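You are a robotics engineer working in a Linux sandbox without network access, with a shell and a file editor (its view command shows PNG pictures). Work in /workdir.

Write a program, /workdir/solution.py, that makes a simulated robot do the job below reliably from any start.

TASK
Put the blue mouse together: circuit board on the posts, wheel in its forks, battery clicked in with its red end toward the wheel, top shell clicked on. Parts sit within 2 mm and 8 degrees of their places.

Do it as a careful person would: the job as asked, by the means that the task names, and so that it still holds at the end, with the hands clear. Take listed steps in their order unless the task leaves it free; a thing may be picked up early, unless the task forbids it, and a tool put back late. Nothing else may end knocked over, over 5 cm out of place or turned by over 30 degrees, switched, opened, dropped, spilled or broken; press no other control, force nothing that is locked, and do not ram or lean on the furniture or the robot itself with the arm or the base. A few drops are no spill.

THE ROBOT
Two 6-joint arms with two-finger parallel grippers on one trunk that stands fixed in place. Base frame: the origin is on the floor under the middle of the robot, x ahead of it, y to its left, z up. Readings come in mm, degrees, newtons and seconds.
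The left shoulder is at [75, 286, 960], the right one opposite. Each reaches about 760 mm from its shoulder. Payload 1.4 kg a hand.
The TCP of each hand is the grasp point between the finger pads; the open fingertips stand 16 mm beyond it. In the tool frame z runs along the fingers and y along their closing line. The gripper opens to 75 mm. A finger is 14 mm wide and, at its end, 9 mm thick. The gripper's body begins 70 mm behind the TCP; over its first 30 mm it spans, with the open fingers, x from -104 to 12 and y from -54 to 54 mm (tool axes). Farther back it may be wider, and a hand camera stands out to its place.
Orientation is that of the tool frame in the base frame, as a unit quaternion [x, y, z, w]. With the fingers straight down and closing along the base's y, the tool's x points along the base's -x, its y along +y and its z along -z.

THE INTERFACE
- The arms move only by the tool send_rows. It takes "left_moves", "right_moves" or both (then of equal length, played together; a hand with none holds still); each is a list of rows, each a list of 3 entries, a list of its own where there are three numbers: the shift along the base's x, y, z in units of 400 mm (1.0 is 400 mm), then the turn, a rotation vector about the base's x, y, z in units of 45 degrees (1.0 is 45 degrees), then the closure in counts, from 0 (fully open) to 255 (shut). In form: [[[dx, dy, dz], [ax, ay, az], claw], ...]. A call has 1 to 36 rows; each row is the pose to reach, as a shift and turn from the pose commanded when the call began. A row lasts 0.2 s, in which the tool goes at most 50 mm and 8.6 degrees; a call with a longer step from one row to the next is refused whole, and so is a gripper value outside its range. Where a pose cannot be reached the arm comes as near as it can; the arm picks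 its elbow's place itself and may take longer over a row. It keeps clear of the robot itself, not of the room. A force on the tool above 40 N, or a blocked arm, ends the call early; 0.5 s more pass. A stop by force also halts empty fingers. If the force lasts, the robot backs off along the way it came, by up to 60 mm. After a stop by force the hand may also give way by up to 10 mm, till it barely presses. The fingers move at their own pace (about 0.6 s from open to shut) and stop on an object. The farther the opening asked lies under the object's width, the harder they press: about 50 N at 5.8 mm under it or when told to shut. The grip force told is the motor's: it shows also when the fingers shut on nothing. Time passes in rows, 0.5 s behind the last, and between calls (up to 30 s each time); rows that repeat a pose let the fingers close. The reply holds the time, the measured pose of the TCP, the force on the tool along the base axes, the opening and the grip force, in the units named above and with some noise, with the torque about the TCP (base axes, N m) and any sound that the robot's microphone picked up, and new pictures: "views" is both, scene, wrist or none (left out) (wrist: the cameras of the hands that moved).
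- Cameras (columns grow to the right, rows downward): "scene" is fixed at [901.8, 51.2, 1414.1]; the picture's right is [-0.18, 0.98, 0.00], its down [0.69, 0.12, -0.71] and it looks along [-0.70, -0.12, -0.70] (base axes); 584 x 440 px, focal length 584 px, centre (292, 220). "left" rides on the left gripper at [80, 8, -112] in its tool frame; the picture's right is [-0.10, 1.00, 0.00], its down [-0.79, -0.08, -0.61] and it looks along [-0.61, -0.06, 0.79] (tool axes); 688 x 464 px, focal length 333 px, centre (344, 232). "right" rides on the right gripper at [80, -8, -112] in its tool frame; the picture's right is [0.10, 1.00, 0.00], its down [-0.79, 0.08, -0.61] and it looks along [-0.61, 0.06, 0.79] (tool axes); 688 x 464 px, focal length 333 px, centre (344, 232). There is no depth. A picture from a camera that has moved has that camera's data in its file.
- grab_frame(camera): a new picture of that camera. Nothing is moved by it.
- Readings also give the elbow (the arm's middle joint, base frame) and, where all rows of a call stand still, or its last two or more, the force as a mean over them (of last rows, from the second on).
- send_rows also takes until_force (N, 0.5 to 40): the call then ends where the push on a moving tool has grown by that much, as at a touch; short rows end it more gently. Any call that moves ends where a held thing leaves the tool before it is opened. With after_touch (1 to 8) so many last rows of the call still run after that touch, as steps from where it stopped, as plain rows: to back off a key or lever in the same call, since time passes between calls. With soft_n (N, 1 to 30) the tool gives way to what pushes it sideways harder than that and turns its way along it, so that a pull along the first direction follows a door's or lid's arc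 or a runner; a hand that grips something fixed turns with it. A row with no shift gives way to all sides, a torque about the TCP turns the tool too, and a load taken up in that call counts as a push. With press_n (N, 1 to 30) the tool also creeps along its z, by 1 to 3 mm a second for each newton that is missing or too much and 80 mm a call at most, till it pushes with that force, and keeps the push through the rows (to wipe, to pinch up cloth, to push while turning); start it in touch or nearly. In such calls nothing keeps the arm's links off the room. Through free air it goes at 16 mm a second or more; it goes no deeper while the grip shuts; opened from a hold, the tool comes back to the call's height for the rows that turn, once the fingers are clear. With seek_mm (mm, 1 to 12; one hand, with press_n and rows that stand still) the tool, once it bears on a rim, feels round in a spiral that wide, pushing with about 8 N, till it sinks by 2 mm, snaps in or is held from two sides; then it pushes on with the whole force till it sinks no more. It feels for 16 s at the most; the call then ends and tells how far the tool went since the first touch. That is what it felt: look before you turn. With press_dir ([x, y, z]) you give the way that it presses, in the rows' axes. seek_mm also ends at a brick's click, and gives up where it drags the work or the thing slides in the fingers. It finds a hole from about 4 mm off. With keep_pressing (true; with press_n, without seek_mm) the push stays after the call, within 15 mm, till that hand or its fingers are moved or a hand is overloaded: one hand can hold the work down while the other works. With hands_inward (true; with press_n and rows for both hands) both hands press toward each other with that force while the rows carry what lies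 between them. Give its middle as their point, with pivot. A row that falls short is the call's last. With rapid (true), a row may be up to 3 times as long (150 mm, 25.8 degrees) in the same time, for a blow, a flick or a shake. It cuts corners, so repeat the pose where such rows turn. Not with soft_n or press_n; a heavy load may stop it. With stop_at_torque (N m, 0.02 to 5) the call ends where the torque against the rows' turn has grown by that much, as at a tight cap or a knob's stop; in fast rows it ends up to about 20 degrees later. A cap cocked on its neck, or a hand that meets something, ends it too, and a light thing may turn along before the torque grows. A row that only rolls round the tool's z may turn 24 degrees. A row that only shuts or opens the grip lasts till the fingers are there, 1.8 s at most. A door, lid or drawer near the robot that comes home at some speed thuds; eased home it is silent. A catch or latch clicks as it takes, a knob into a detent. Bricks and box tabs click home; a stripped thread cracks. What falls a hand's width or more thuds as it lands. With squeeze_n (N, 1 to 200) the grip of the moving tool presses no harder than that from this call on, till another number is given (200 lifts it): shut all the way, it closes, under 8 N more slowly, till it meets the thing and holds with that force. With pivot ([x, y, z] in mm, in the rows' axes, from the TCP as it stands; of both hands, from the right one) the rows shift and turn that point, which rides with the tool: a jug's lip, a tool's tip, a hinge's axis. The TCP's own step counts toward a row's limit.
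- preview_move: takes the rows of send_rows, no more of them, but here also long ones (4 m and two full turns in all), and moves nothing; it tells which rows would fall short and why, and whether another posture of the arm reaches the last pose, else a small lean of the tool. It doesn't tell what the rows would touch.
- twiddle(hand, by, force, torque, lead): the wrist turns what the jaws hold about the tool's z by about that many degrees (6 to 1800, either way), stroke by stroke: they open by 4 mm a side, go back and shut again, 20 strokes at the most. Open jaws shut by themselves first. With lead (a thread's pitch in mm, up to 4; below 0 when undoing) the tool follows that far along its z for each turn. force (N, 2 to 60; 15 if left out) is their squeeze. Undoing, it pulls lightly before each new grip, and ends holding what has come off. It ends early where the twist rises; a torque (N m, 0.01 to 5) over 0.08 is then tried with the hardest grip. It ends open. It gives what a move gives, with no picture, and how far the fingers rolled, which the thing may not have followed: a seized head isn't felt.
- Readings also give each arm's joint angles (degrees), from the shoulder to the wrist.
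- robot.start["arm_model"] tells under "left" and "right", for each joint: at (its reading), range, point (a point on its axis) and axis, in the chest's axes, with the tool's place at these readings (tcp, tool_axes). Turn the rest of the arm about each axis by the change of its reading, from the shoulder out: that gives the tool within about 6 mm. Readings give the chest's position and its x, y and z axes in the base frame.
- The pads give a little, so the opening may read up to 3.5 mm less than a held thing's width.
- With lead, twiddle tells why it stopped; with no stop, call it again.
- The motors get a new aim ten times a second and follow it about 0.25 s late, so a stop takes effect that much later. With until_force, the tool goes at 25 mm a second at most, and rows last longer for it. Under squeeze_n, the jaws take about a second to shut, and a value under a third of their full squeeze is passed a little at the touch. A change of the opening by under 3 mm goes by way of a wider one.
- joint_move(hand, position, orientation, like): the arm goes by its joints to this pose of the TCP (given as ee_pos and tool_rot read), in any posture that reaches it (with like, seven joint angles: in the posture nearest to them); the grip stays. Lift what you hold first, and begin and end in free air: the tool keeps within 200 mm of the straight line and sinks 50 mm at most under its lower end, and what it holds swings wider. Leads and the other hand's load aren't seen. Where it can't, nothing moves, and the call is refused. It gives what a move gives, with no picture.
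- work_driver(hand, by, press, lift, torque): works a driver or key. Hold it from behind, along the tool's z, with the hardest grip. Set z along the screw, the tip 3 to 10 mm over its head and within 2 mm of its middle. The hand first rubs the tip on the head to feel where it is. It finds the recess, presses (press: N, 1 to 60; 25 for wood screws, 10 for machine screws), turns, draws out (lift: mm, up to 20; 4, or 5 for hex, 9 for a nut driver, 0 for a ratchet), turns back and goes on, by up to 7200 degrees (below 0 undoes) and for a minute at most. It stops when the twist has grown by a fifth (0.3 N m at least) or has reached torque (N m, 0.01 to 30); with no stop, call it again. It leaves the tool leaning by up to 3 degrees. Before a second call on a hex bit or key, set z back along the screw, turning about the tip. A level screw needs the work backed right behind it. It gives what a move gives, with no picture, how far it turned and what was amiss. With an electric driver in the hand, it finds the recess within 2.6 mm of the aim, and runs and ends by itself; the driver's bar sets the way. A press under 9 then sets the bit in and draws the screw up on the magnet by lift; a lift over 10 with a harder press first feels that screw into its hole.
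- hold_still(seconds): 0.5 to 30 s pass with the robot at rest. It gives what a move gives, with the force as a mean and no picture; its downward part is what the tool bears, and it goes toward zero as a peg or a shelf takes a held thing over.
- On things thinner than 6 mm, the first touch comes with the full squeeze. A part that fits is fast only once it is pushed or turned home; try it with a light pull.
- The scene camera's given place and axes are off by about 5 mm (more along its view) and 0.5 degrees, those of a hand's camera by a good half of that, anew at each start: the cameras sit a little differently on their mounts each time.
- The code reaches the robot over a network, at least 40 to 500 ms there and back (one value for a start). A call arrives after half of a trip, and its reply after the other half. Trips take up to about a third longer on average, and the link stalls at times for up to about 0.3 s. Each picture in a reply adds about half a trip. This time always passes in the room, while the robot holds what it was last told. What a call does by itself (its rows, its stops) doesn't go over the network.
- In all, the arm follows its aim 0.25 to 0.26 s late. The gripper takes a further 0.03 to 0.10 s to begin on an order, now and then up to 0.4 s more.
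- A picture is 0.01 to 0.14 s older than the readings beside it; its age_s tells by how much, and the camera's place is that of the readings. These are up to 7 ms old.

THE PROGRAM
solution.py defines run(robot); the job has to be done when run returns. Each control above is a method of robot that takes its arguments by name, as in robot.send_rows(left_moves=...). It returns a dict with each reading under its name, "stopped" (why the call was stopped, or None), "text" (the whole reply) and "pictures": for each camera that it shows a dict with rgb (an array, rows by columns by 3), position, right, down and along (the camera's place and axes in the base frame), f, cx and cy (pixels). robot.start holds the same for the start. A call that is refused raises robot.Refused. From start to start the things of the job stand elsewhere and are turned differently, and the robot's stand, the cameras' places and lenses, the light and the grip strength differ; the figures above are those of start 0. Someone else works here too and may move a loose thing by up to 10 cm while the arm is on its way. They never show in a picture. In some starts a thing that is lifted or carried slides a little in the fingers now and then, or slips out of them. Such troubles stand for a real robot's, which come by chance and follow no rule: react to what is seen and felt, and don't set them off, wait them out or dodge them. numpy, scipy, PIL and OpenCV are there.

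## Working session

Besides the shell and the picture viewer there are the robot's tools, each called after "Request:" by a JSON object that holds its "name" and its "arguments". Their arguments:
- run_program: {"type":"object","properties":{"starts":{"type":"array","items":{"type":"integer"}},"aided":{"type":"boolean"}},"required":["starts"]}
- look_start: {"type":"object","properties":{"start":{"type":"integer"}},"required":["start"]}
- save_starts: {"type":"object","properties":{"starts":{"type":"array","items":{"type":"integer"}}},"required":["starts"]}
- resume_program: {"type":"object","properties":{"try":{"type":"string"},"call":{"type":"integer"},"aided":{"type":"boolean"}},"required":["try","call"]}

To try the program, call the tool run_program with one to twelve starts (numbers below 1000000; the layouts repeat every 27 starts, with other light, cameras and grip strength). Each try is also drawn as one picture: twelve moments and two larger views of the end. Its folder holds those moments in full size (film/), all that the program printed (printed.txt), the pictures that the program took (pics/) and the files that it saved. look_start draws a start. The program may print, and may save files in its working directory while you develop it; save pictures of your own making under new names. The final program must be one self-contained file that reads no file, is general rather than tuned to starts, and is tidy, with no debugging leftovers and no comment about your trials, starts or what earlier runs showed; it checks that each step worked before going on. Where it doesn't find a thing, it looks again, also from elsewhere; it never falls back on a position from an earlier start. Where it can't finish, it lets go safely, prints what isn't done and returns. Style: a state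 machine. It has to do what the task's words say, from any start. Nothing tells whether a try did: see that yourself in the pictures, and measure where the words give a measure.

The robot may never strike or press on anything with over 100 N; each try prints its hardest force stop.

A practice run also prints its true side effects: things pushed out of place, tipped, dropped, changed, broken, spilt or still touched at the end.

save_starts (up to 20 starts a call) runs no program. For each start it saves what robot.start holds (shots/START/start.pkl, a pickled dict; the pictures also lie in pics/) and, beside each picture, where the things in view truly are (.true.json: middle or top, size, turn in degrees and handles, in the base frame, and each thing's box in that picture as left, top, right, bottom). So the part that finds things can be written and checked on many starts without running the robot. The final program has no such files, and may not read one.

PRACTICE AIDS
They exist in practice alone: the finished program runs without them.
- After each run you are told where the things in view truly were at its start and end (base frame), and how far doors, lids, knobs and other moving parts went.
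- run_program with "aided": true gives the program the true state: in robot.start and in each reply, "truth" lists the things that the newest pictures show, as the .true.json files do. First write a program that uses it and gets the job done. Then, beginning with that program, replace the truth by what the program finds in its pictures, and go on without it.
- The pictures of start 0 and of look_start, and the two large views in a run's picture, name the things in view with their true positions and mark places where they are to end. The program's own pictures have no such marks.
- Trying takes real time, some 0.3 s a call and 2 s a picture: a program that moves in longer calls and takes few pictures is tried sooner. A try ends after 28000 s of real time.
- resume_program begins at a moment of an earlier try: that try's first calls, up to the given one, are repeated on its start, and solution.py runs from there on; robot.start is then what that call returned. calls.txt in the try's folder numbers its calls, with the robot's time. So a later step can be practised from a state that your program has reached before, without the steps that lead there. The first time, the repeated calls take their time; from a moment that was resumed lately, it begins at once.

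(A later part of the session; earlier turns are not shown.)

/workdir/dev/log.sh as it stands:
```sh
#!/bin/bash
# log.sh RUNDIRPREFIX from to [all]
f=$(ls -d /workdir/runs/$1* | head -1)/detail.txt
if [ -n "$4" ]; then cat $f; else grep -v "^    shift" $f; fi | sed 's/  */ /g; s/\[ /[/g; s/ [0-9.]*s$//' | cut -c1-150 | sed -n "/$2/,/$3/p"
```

Request:
{"name": "run_program", "arguments": {"starts": [8008,124,151,178,205,232]}}

```text
start 8008: the program ran to its end; ended at 312 s after 196 calls; force stops 0; side effects: none; picture: runs/040_start8008/film.png
truly, at the start (base frame, mm): mouse circuit board middle [310.0, 29.0, 778.0], turned 27.0 degrees; orange scroll wheel middle [386.0, 89.0, 777.0], turned -45.0 degrees; mouse battery middle [461.0, -36.0, 771.0], turned -45.0 degrees; blue top shell middle [506.0, -81.0, 778.0], turned -45.0 degrees; mouse bottom shell middle [410.0, 14.0, 772.0], turned -45.0 degrees; shallow service tray middle [414.0, 11.0, 770.0], turned -45.0 degrees; 8 mm case screw middle [453.0, 193.0, 769.0], turned -135.0 degrees; 6 mm case screw middle [464.0, 171.0, 767.0], turned -145.0 degrees; 8 mm case screw middle [477.0, 153.0, 767.0], turned 60.0 degrees; 8 mm case screw middle [482.0, 158.0, 767.0], turned -108.0 degrees; yellow screwdriver middle [307.0, 304.0, 766.0], turned 129.0 degrees; 8 mm case screw middle [482.0, 180.0, 772.0], turned 153.0 degrees; 8 mm case screw middle [491.0, 176.0, 773.0], turned -108.0 degrees; 6 mm case screw middle [466.0, 212.0, 767.0], turned 51.0 degrees; 8 mm case screw middle [494.0, 179.0, 772.0], turned -133.0 degrees; screw tub middle [499.0, 191.0, 787.0], turned -45.0 degrees
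truly, at the end (base frame, mm): mouse circuit board middle [428.0, 31.0, 779.0], turned -45.0 degrees; orange scroll wheel middle [432.0, 35.0, 785.0], turned -45.0 degrees; mouse battery middle [392.0, -4.0, 774.0], turned -45.0 degrees; blue top shell middle [408.0, 12.0, 786.0], turned -45.0 degrees; green screwdriver middle [297.0, 457.0, 771.0], turned 43.0 degrees; yellow screwdriver middle [307.0, 304.0, 766.0], turned 129.0 degrees; smartphone middle [387.0, 325.0, 764.0], turned -55.0 degrees; eraser middle [389.0, 415.0, 764.0], turned -43.0 degrees; wired mouse middle [462.0, 417.0, 779.0], turned -57.0 degrees; memory stick middle [538.0, 345.0, 823.0], turned -130.0 degrees; memory stick middle [551.0, 346.0, 820.0], turned 51.0 degrees; 8 mm case screw middle [453.0, 193.0, 769.0], turned -135.0 degrees; 6 mm case screw middle [466.0, 212.0, 767.0], turned 51.0 degrees; memory stick middle [553.0, 361.0, 817.0], turned -124.0 degrees; 6 mm case screw middle [488.0, 244.0, 767.0], turned 36.0 degrees; 6 mm case screw middle [481.0, 217.0, 767.0], turned -83.0 degrees
truly, parts that move: bench drawer slides from 0 (shut) to 300 (open) mm: 0 at the start, 0 to 0 on the way, 0 at the end
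Setback with the circuit board: it has stopped 4 mm above its seat.
The mouse is put together.
END calls 196 t=312 cpu=43

start 124: the program ran to its end; ended at 340 s after 197 calls; force stops 0; side effects: none; picture: runs/040_start124/film.png
truly, at the start (base frame, mm): mouse circuit board middle [310.0, 29.0, 778.0], turned 27.0 degrees; orange scroll wheel middle [386.0, 89.0, 777.0], turned -45.0 degrees; mouse battery middle [461.0, -36.0, 771.0], turned -45.0 degrees; blue top shell middle [506.0, -81.0, 778.0], turned -45.0 degrees; mouse bottom shell middle [410.0, 14.0, 772.0], turned -45.0 degrees; shallow service tray middle [414.0, 11.0, 770.0], turned -45.0 degrees; yellow screwdriver middle [307.0, 304.0, 766.0], turned 129.0 degrees; 8 mm case screw middle [491.0, 176.0, 773.0], turned -108.0 degrees; screw tub middle [499.0, 191.0, 787.0], turned -45.0 degrees; 6 mm case screw middle [487.0, 192.0, 767.0], turned 164.0 degrees; 6 mm case screw middle [485.0, 204.0, 767.0], turned 91.0 degrees; 8 mm case screw middle [491.0, 187.0, 770.0], turned 55.0 degrees; 8 mm case screw middle [502.0, 186.0, 773.0], turned 155.0 degrees; 6 mm case screw middle [491.0, 204.0, 768.0], turned -177.0 degrees; 5 mm case screw middle [512.0, 174.0, 768.0], turned 106.0 degrees; 6 mm case screw middle [508.0, 207.0, 772.0], turned 114.0 degrees
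truly, at the end (base frame, mm): mouse circuit board middle [428.0, 32.0, 779.0], turned -46.0 degrees; orange scroll wheel middle [433.0, 36.0, 785.0], turned -47.0 degrees; mouse battery middle [392.0, -3.0, 774.0], turned -46.0 degrees; blue top shell middle [408.0, 13.0, 786.0], turned -46.0 degrees; green screwdriver middle [297.0, 457.0, 771.0], turned 43.0 degrees; yellow screwdriver middle [307.0, 304.0, 766.0], turned 129.0 degrees; smartphone middle [387.0, 325.0, 764.0], turned -55.0 degrees; eraser middle [389.0, 415.0, 764.0], turned -43.0 degrees; keyboard receiver middle [216.0, 548.0, 789.0], turned 138.0 degrees; monitor plug middle [278.0, 535.0, 767.0], turned 34.0 degrees; keypad phone middle [411.0, 478.0, 766.0], turned -58.0 degrees; wired mouse middle [462.0, 417.0, 779.0], turned -57.0 degrees; memory stick middle [538.0, 345.0, 823.0], turned -130.0 degrees; memory stick middle [551.0, 346.0, 820.0], turned 51.0 degrees; memory stick middle [553.0, 361.0, 817.0], turned -124.0 degrees; memory stick middle [432.0, 552.0, 762.0], turned -101.0 degrees
truly, parts that move: bench drawer slides from 0 (shut) to 300 (open) mm: 0 at the start, 0 to 0 on the way, 0 at the end
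Setback with the circuit board: it is not seen where it lay.
Setback with the circuit board: it has stopped 5 mm above its seat.
The mouse is put together.
END calls 197 t=340 cpu=44

start 151: the program ran to its end; ended at 256 s after 172 calls; force stops 0; side effects: none; picture: runs/040_start151/film.png
truly, at the start (base frame, mm): mouse circuit board middle [310.0, 29.0, 778.0], turned 27.0 degrees; orange scroll wheel middle [386.0, 89.0, 777.0], turned -45.0 degrees; mouse battery middle [461.0, -36.0, 771.0], turned -45.0 degrees; blue top shell middle [506.0, -81.0, 778.0], turned -45.0 degrees; mouse bottom shell middle [410.0, 14.0, 772.0], turned -45.0 degrees; shallow service tray middle [414.0, 11.0, 770.0], turned -45.0 degrees; yellow screwdriver middle [307.0, 304.0, 766.0], turned 129.0 degrees; 6 mm case screw middle [469.0, 198.0, 768.0], turned 48.0 degrees; screw tub middle [499.0, 191.0, 787.0], turned -45.0 degrees; 6 mm case screw middle [487.0, 192.0, 767.0], turned 164.0 degrees; 6 mm case screw middle [481.0, 217.0, 767.0], turned -83.0 degrees; smartphone middle [387.0, 325.0, 764.0], turned -55.0 degrees; 6 mm case screw middle [497.0, 222.0, 767.0], turned 125.0 degrees; 6 mm case screw middle [488.0, 244.0, 767.0], turned 36.0 degrees; 6 mm case screw middle [508.0, 207.0, 772.0], turned 114.0 degrees; 8 mm case screw middle [514.0, 199.0, 770.0], turned -88.0 degrees
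truly, at the end (base frame, mm): mouse circuit board middle [429.0, 35.0, 779.0], turned -44.0 degrees; orange scroll wheel middle [433.0, 40.0, 785.0], turned -44.0 degrees; mouse battery middle [393.0, 0.0, 775.0], turned -45.0 degrees; blue top shell middle [409.0, 16.0, 786.0], turned -45.0 degrees; green screwdriver middle [297.0, 457.0, 771.0], turned 43.0 degrees; yellow screwdriver middle [307.0, 304.0, 766.0], turned 129.0 degrees; smartphone middle [387.0, 325.0, 764.0], turned -55.0 degrees; eraser middle [389.0, 415.0, 764.0], turned -43.0 degrees; keyboard receiver middle [216.0, 548.0, 789.0], turned 138.0 degrees; monitor plug middle [278.0, 535.0, 767.0], turned 34.0 degrees; keypad phone middle [411.0, 478.0, 766.0], turned -58.0 degrees; wired mouse middle [462.0, 417.0, 779.0], turned -57.0 degrees; memory stick middle [538.0, 345.0, 823.0], turned -130.0 degrees; memory stick middle [551.0, 346.0, 820.0], turned 51.0 degrees; memory stick middle [553.0, 361.0, 817.0], turned -124.0 degrees; memory stick middle [432.0, 552.0, 762.0], turned -101.0 degrees
truly, parts that move: bench drawer slides from 0 (shut) to 300 (open) mm: 0 at the start, 0 to 0 on the way, 0 at the end
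The mouse is put together.
END calls 172 t=256 cpu=22

start 178: the program ran to its end; ended at 373 s after 220 calls; force stops 0; side effects: none; picture: runs/040_start178/film.png
truly, at the start (base frame, mm): mouse circuit board middle [310.0, 29.0, 778.0], turned 27.0 degrees; orange scroll wheel middle [386.0, 89.0, 777.0], turned -45.0 degrees; mouse battery middle [461.0, -36.0, 771.0], turned -45.0 degrees; blue top shell middle [506.0, -81.0, 778.0], turned -45.0 degrees; mouse bottom shell middle [410.0, 14.0, 772.0], turned -45.0 degrees; shallow service tray middle [414.0, 11.0, 770.0], turned -45.0 degrees; 8 mm case screw middle [453.0, 193.0, 769.0], turned -135.0 degrees; yellow screwdriver middle [307.0, 304.0, 766.0], turned 129.0 degrees; 8 mm case screw middle [477.0, 153.0, 767.0], turned 60.0 degrees; 8 mm case screw middle [491.0, 176.0, 773.0], turned -108.0 degrees; 8 mm case screw middle [494.0, 179.0, 772.0], turned -133.0 degrees; screw tub middle [499.0, 191.0, 787.0], turned -45.0 degrees; 6 mm case screw middle [487.0, 192.0, 767.0], turned 164.0 degrees; 6 mm case screw middle [485.0, 204.0, 767.0], turned 91.0 degrees; 8 mm case screw middle [491.0, 187.0, 770.0], turned 55.0 degrees; 8 mm case screw middle [502.0, 186.0, 773.0], turned 155.0 degrees
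truly, at the end (base frame, mm): mouse circuit board middle [430.0, 31.0, 779.0], turned -43.0 degrees; orange scroll wheel middle [435.0, 34.0, 785.0], turned -44.0 degrees; mouse battery middle [395.0, -5.0, 774.0], turned -46.0 degrees; blue top shell middle [410.0, 11.0, 786.0], turned -45.0 degrees; green screwdriver middle [297.0, 457.0, 771.0], turned 43.0 degrees; yellow screwdriver middle [307.0, 304.0, 766.0], turned 129.0 degrees; smartphone middle [387.0, 325.0, 764.0], turned -55.0 degrees; eraser middle [389.0, 415.0, 764.0], turned -43.0 degrees; wired mouse middle [462.0, 417.0, 779.0], turned -57.0 degrees; memory stick middle [538.0, 345.0, 823.0], turned -130.0 degrees; 8 mm case screw middle [453.0, 193.0, 769.0], turned -135.0 degrees; memory stick middle [551.0, 346.0, 820.0], turned 51.0 degrees; memory stick middle [553.0, 361.0, 817.0], turned -124.0 degrees; 6 mm case screw middle [481.0, 217.0, 767.0], turned -83.0 degrees; memory stick middle [568.0, 317.0, 827.0], turned 52.0 degrees; screw tub middle [499.0, 191.0, 787.0], turned -45.0 degrees
truly, parts that move: bench drawer slides from 0 (shut) to 300 (open) mm: 0 at the start, 0 to 0 on the way, 0 at the end
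Setback with the circuit board: it has stopped 5 mm above its seat.
Setback with the top shell: there was no room for a finger beside it.
The mouse is put together.
END calls 220 t=373 cpu=35

start 205: the program ran to its end; ended at 334 s after 210 calls; force stops 0; side effects: none; picture: runs/040_start205/film.png
truly, at the start (base frame, mm): mouse circuit board middle [310.0, 29.0, 778.0], turned 27.0 degrees; orange scroll wheel middle [386.0, 89.0, 777.0], turned -45.0 degrees; mouse battery middle [461.0, -36.0, 771.0], turned -45.0 degrees; blue top shell middle [506.0, -81.0, 778.0], turned -45.0 degrees; mouse bottom shell middle [410.0, 14.0, 772.0], turned -45.0 degrees; shallow service tray middle [414.0, 11.0, 770.0], turned -45.0 degrees; yellow screwdriver middle [307.0, 304.0, 766.0], turned 129.0 degrees; 8 mm case screw middle [491.0, 176.0, 773.0], turned -108.0 degrees; screw tub middle [499.0, 191.0, 787.0], turned -45.0 degrees; 6 mm case screw middle [487.0, 192.0, 767.0], turned 164.0 degrees; 6 mm case screw middle [485.0, 204.0, 767.0], turned 91.0 degrees; 8 mm case screw middle [491.0, 187.0, 770.0], turned 55.0 degrees; 8 mm case screw middle [502.0, 186.0, 773.0], turned 155.0 degrees; 5 mm case screw middle [512.0, 174.0, 768.0], turned 106.0 degrees; 8 mm case screw middle [501.0, 200.0, 769.0], turned -70.0 degrees; 5 mm case screw middle [516.0, 161.0, 767.0], turned 57.0 degrees
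truly, at the end (base frame, mm): mouse circuit board middle [427.0, 32.0, 779.0], turned -45.0 degrees; orange scroll wheel middle [432.0, 36.0, 785.0], turned -47.0 degrees; mouse battery middle [392.0, -3.0, 774.0], turned -45.0 degrees; blue top shell middle [408.0, 13.0, 786.0], turned -45.0 degrees; green screwdriver middle [297.0, 457.0, 771.0], turned 43.0 degrees; yellow screwdriver middle [307.0, 304.0, 766.0], turned 129.0 degrees; smartphone middle [387.0, 325.0, 764.0], turned -55.0 degrees; eraser middle [389.0, 415.0, 764.0], turned -43.0 degrees; monitor plug middle [278.0, 535.0, 767.0], turned 34.0 degrees; keypad phone middle [411.0, 478.0, 766.0], turned -58.0 degrees; wired mouse middle [462.0, 417.0, 779.0], turned -57.0 degrees; memory stick middle [538.0, 345.0, 823.0], turned -130.0 degrees; memory stick middle [551.0, 346.0, 820.0], turned 51.0 degrees; memory stick middle [553.0, 361.0, 817.0], turned -124.0 degrees; memory stick middle [560.0, 369.0, 814.0], turned -124.0 degrees; memory stick middle [568.0, 317.0, 827.0], turned 52.0 degrees
truly, parts that move: bench drawer slides from 0 (shut) to 300 (open) mm: 0 at the start, 0 to 0 on the way, 0 at the end
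Setback with the circuit board: it has stopped 6 mm above its seat.
Setback with the top shell: there was no room for a finger beside it.
The mouse is put together.
END calls 210 t=333 cpu=29

start 232: the program ran to its end; ended at 382 s after 212 calls; force stops 0; side effects: none; picture: runs/040_start232/film.png
truly, at the start (base frame, mm): mouse circuit board middle [310.0, 29.0, 778.0], turned 27.0 degrees; orange scroll wheel middle [386.0, 89.0, 777.0], turned -45.0 degrees; mouse battery middle [461.0, -36.0, 771.0], turned -45.0 degrees; blue top shell middle [506.0, -81.0, 778.0], turned -45.0 degrees; mouse bottom shell middle [410.0, 14.0, 772.0], turned -45.0 degrees; shallow service tray middle [414.0, 11.0, 770.0], turned -45.0 degrees; 8 mm case screw middle [477.0, 153.0, 767.0], turned 60.0 degrees; 8 mm case screw middle [491.0, 176.0, 773.0], turned -108.0 degrees; yellow screwdriver middle [307.0, 304.0, 766.0], turned 129.0 degrees; screw tub middle [499.0, 191.0, 787.0], turned -45.0 degrees; 8 mm case screw middle [502.0, 186.0, 773.0], turned 155.0 degrees; 5 mm case screw middle [512.0, 174.0, 768.0], turned 106.0 degrees; 8 mm case screw middle [507.0, 191.0, 770.0], turned 142.0 degrees; 8 mm case screw middle [501.0, 200.0, 769.0], turned -70.0 degrees; 6 mm case screw middle [497.0, 222.0, 767.0], turned 125.0 degrees; 5 mm case screw middle [525.0, 165.0, 767.0], turned -62.0 degrees
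truly, at the end (base frame, mm): mouse circuit board middle [433.0, 38.0, 779.0], turned -44.0 degrees; orange scroll wheel middle [437.0, 42.0, 785.0], turned -44.0 degrees; mouse battery middle [397.0, 2.0, 774.0], turned -44.0 degrees; blue top shell middle [413.0, 18.0, 786.0], turned -44.0 degrees; green screwdriver middle [297.0, 457.0, 771.0], turned 43.0 degrees; yellow screwdriver middle [307.0, 304.0, 766.0], turned 129.0 degrees; smartphone middle [387.0, 325.0, 764.0], turned -55.0 degrees; eraser middle [389.0, 415.0, 764.0], turned -43.0 degrees; wired mouse middle [462.0, 417.0, 779.0], turned -57.0 degrees; memory stick middle [551.0, 346.0, 820.0], turned 51.0 degrees; 6 mm case screw middle [488.0, 244.0, 767.0], turned 36.0 degrees; 6 mm case screw middle [505.0, 225.0, 767.0], turned 36.0 degrees; screw tub middle [499.0, 191.0, 787.0], turned -45.0 degrees; 8 mm case screw middle [491.0, 176.0, 773.0], turned -108.0 degrees; 6 mm case screw middle [514.0, 224.0, 767.0], turned -151.0 degrees; 8 mm case screw middle [501.0, 200.0, 769.0], turned -70.0 degrees
truly, parts that move: bench drawer slides from 0 (shut) to 300 (open) mm: 0 at the start, 0 to 0 on the way, 0 at the end
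Setback with the circuit board: it is not seen where it lay.
Setback with the top shell: there was no room for a finger beside it.
The mouse is put together.
END calls 212 t=382 cpu=32
```

```bash
cd /workdir; dev/log.sh 040_start124 '== find circuit' '== pick' | head -40; dev/log.sh 040_start232 '== find circuit' '== pick' | head -40
```

```text
== find circuit board #5 t=10 cpu=5
 travel #6 left [320.8 26.7 876.5] miss [-1.7 -0.3 1.6] q [46. 38. 80. 64. 88. -2.] F [1.7 -1.6 -0.3]
 look #7 left camera fingers *0.70 s0.9 d0.1 n253
 recognise circuit board [313.8 29.5 773.2] 0.73 n377 [315.7 29.3 769.6]
 circuit board ok *0.73 s0.0 d0.1 n379 [-81.6 -92.8 -2.8 -10.8 8.9 71.4]
 wheel ok *0.56 s1.5 d2.6 n86 | 0.56 s0.5 d2.7 n86 [-69.7 1.5 -8.3 -0. 0.2 -0. ]
 battery NO 0.08 s1.2 d0.8 n55 | 0.08 s0.9 d3.3 n56 [71.6 22.5 -3.2 -0.3 0. -0.2]
== plan circuit board #7 t=17 cpu=8
== reach circuit board #7 t=17 cpu=8 ('left', (0, 6, 10.8), 0, False, 1, 0, 0, '')
 grip #8 27.2 -> 27.1 0.1 F [1.3 -1.2 0.2]
 travel #9 left [316. 39.7 842.6] miss [0.7 1.7 -1.6] q [42. 37. 88. 58. 75. -23.] F [0.2 -0.5 0.4]
 look #10 left camera fingers *0.74 s0.8 d0.1 n258
 bottom shell ok *0.61 s1.1 d1.7 n737 [417.3 16. 768.5]
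 circuit board NO 0.00 s0.2 d0.3 n412 | 0.00 s0.7 d3.4 n405 [-81.1 -90.8 -2.4 -10.7 8.6 71.5]
Setback with the circuit board: it is not seen where it lay.
== recover circuit board #10 t=23 cpu=9
 grip #11 27.2 -> 27.1 0.0 F [0.2 -0.5 0.5]
== choose circuit board #11 t=26 cpu=9
== find circuit board #11 t=26 cpu=9
 travel #12 left [315.9 31.2 877.8] miss [-0.2 0.4 1.3] q [45. 36. 82. 64. 87. -3.] F [0.8 -0.3 -0.4]
 look #13 left camera fingers *0.69 s0.6 d0.1 n253
 recognise circuit board [349.7 60.2 773.2] 0.80 n352 [352.9 59.4 766. ]
 circuit board ok *0.81 s1.0 d4.8 n356 [-76.3 -42.6 -6.9 0.1 0.8 68.9]
 wheel ok *0.56 s0.5 d0.9 n89 | 0.56 s0.2 d1.0 n89 [-69.7 1.5 -8.2 0. 0.3 -0. ]
== plan circuit board #13 t=29 cpu=10
== reach circuit board #13 t=29 cpu=10 ('left', (0, 6, 10.8), 0, False, 1, 0, 0, '')
 grip #14 27.2 -> 26.9 0.0 F [1.5 -1.2 -0.2]
 travel #15 left [349.7 65.8 840.2] miss [1.5 0.9 -0.5] q [41. 38. 87. 57. 87. -27.] F [0.8 -1. 0.5]
 look #16 left camera fingers *0.67 s1.0 d0.4 n243
 circuit board ok *0.83 s1.0 d0.8 n398 [-76.4 -43.3 -7. 0.4 0.7 69.1]
 look #19 left camera fingers 0.59 s0.7 d0.2 n241
 circuit board ok *0.79 s0.9 d0.8 n447 [-76.4 -43.2 -7. 0.5 0.7 69.2]
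 look #22 left camera fingers 0.47 s0.8 d0.1 n241
 circuit board ok *0.75 s0.8 d0.6 n449 [-76.4 -43.2 -7. 0.5 0.7 69.1]
== pick circuit board #22 t=43 cpu=11
== find circuit board #5 t=11 cpu=5
 travel #6 left [318.9 31.9 878. ] miss [-1.2 0.5 2.4] q [45. 37. 81. 64. 88. -1.] F [1.9 -2. 0.2]
 look #7 left camera fingers *0.76 s0.5 d0.1 n248
 recognise circuit board [314.7 28.2 773.2] 0.81 n370 [316.1 28.4 770.7]
 circuit board ok *0.81 s0.0 d0.0 n370 [-81.9 -93.3 -2.9 -11.1 8.9 71.3]
 wheel ok 0.58 s2.3 d3.8 n85 | *0.60 s0.7 d3.8 n85 [-70.1 -0.8 -10. -0. 0.3 -0.5]
 battery ok *0.58 s2.4 d4.2 n58 | 0.60 s1.0 d4.7 n57 [72. 22.5 -3.5 0.7 0. 0.6]
== plan circuit board #7 t=17 cpu=7
== reach circuit board #7 t=17 cpu=7 ('left', (0, 6, 10.8), 0, False, 1, 0, 0, '')
 grip #8 27.2 -> 27.2 0.1 F [1.2 -0.8 -0.1]
 travel #9 left [316.1 38.3 843.5] miss [0. 1.3 -2.1] q [42. 37. 88. 58. 75. -23.] F [-1. 0.4 0.3]
 look #10 left camera fingers *0.77 s0.5 d0.2 n256
 bottom shell ok *0.64 s1.0 d1.3 n747 [417. 14.1 768.9]
 circuit board NO 0.00 s0.7 d0.6 n423 | 0.02 s1.6 d7.1 n408 [-81. -90.4 -2. -10.9 8.3 71.5]
Setback with the circuit board: it is not seen where it lay.
== recover circuit board #10 t=24 cpu=8
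 exert #11 0 went [-0.2 -0.6 -0. ] lead [0.2 0.6 0. ] F [0.8 -0.4 -0.3] op 27.2 
 grip #12 27.2 -> 27.2 0.1 F [0.1 -0.1 -0.1]
== choose circuit board #12 t=29 cpu=8
== find circuit board #12 t=29 cpu=8
 travel #13 left [316. 29.7 878.2] miss [-0.3 -0.8 4.4] q [45. 37. 82. 64. 87. -3.] F [-0.4 0.9 -0.8]
 look #14 left camera fingers *0.74 s1.5 d0.8 n247
 recognise circuit board [343.5 37.4 773.2] 0.94 n343 [345.7 35.9 766.4]
 circuit board ok *0.93 s1.0 d4.6 n342 [-65.9 -62.9 -6.6 -0. 0.7 69.9]
 wheel ok *0.59 s0.2 d0.5 n89 | 0.59 s0.1 d0.6 n88 [-69.6 1.8 -8.3 0. 0.2 -0.3]
 battery NO 0.09 s0.5 d0.3 n45 | 0.09 s0.5 d1.2 n46 [71.9 22.5 -3.5 0.8 0. 0.6]
== plan circuit board #14 t=32 cpu=10
== reach circuit board #14 t=32 cpu=10 ('left', (0, 6, 10.8), 0, False, 1, -5, 0, '')
 grip #15 27.2 -> 27.4 0.0 F [1.2 -1.1 -0.6]
 travel #16 left [342.2 43.8 841.3] miss [0.3 0.5 0.3] q [43. 37. 89. 53. 85. -24.] F [0. -0.4 0.1]
 look #17 left camera fingers *0.72 s0.6 d0.1 n237
 bottom shell ok *0.64 s0.5 d0.6 n670 [417. 14.1 768.7]
 circuit board ok *0.91 s1.1 d0.6 n424 [-65.5 -63.3 -6.3 0.1 0.6 70.1]
 look #20 left camera fingers *0.66 s0.4 d0.1 n237
 circuit board ok *0.90 s0.8 d0.6 n450 [-65.5 -63.3 -6.4 0.1 0.6 70.1]
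 look #22 left camera fingers 0.52 s0.4 d0.1 n236
 circuit board ok *0.89 s1.1 d0.8 n444 [-65.5 -63.3 -6.3 0.2 0.6 70.1]
== pick circuit board #22 t=46 cpu=11
```

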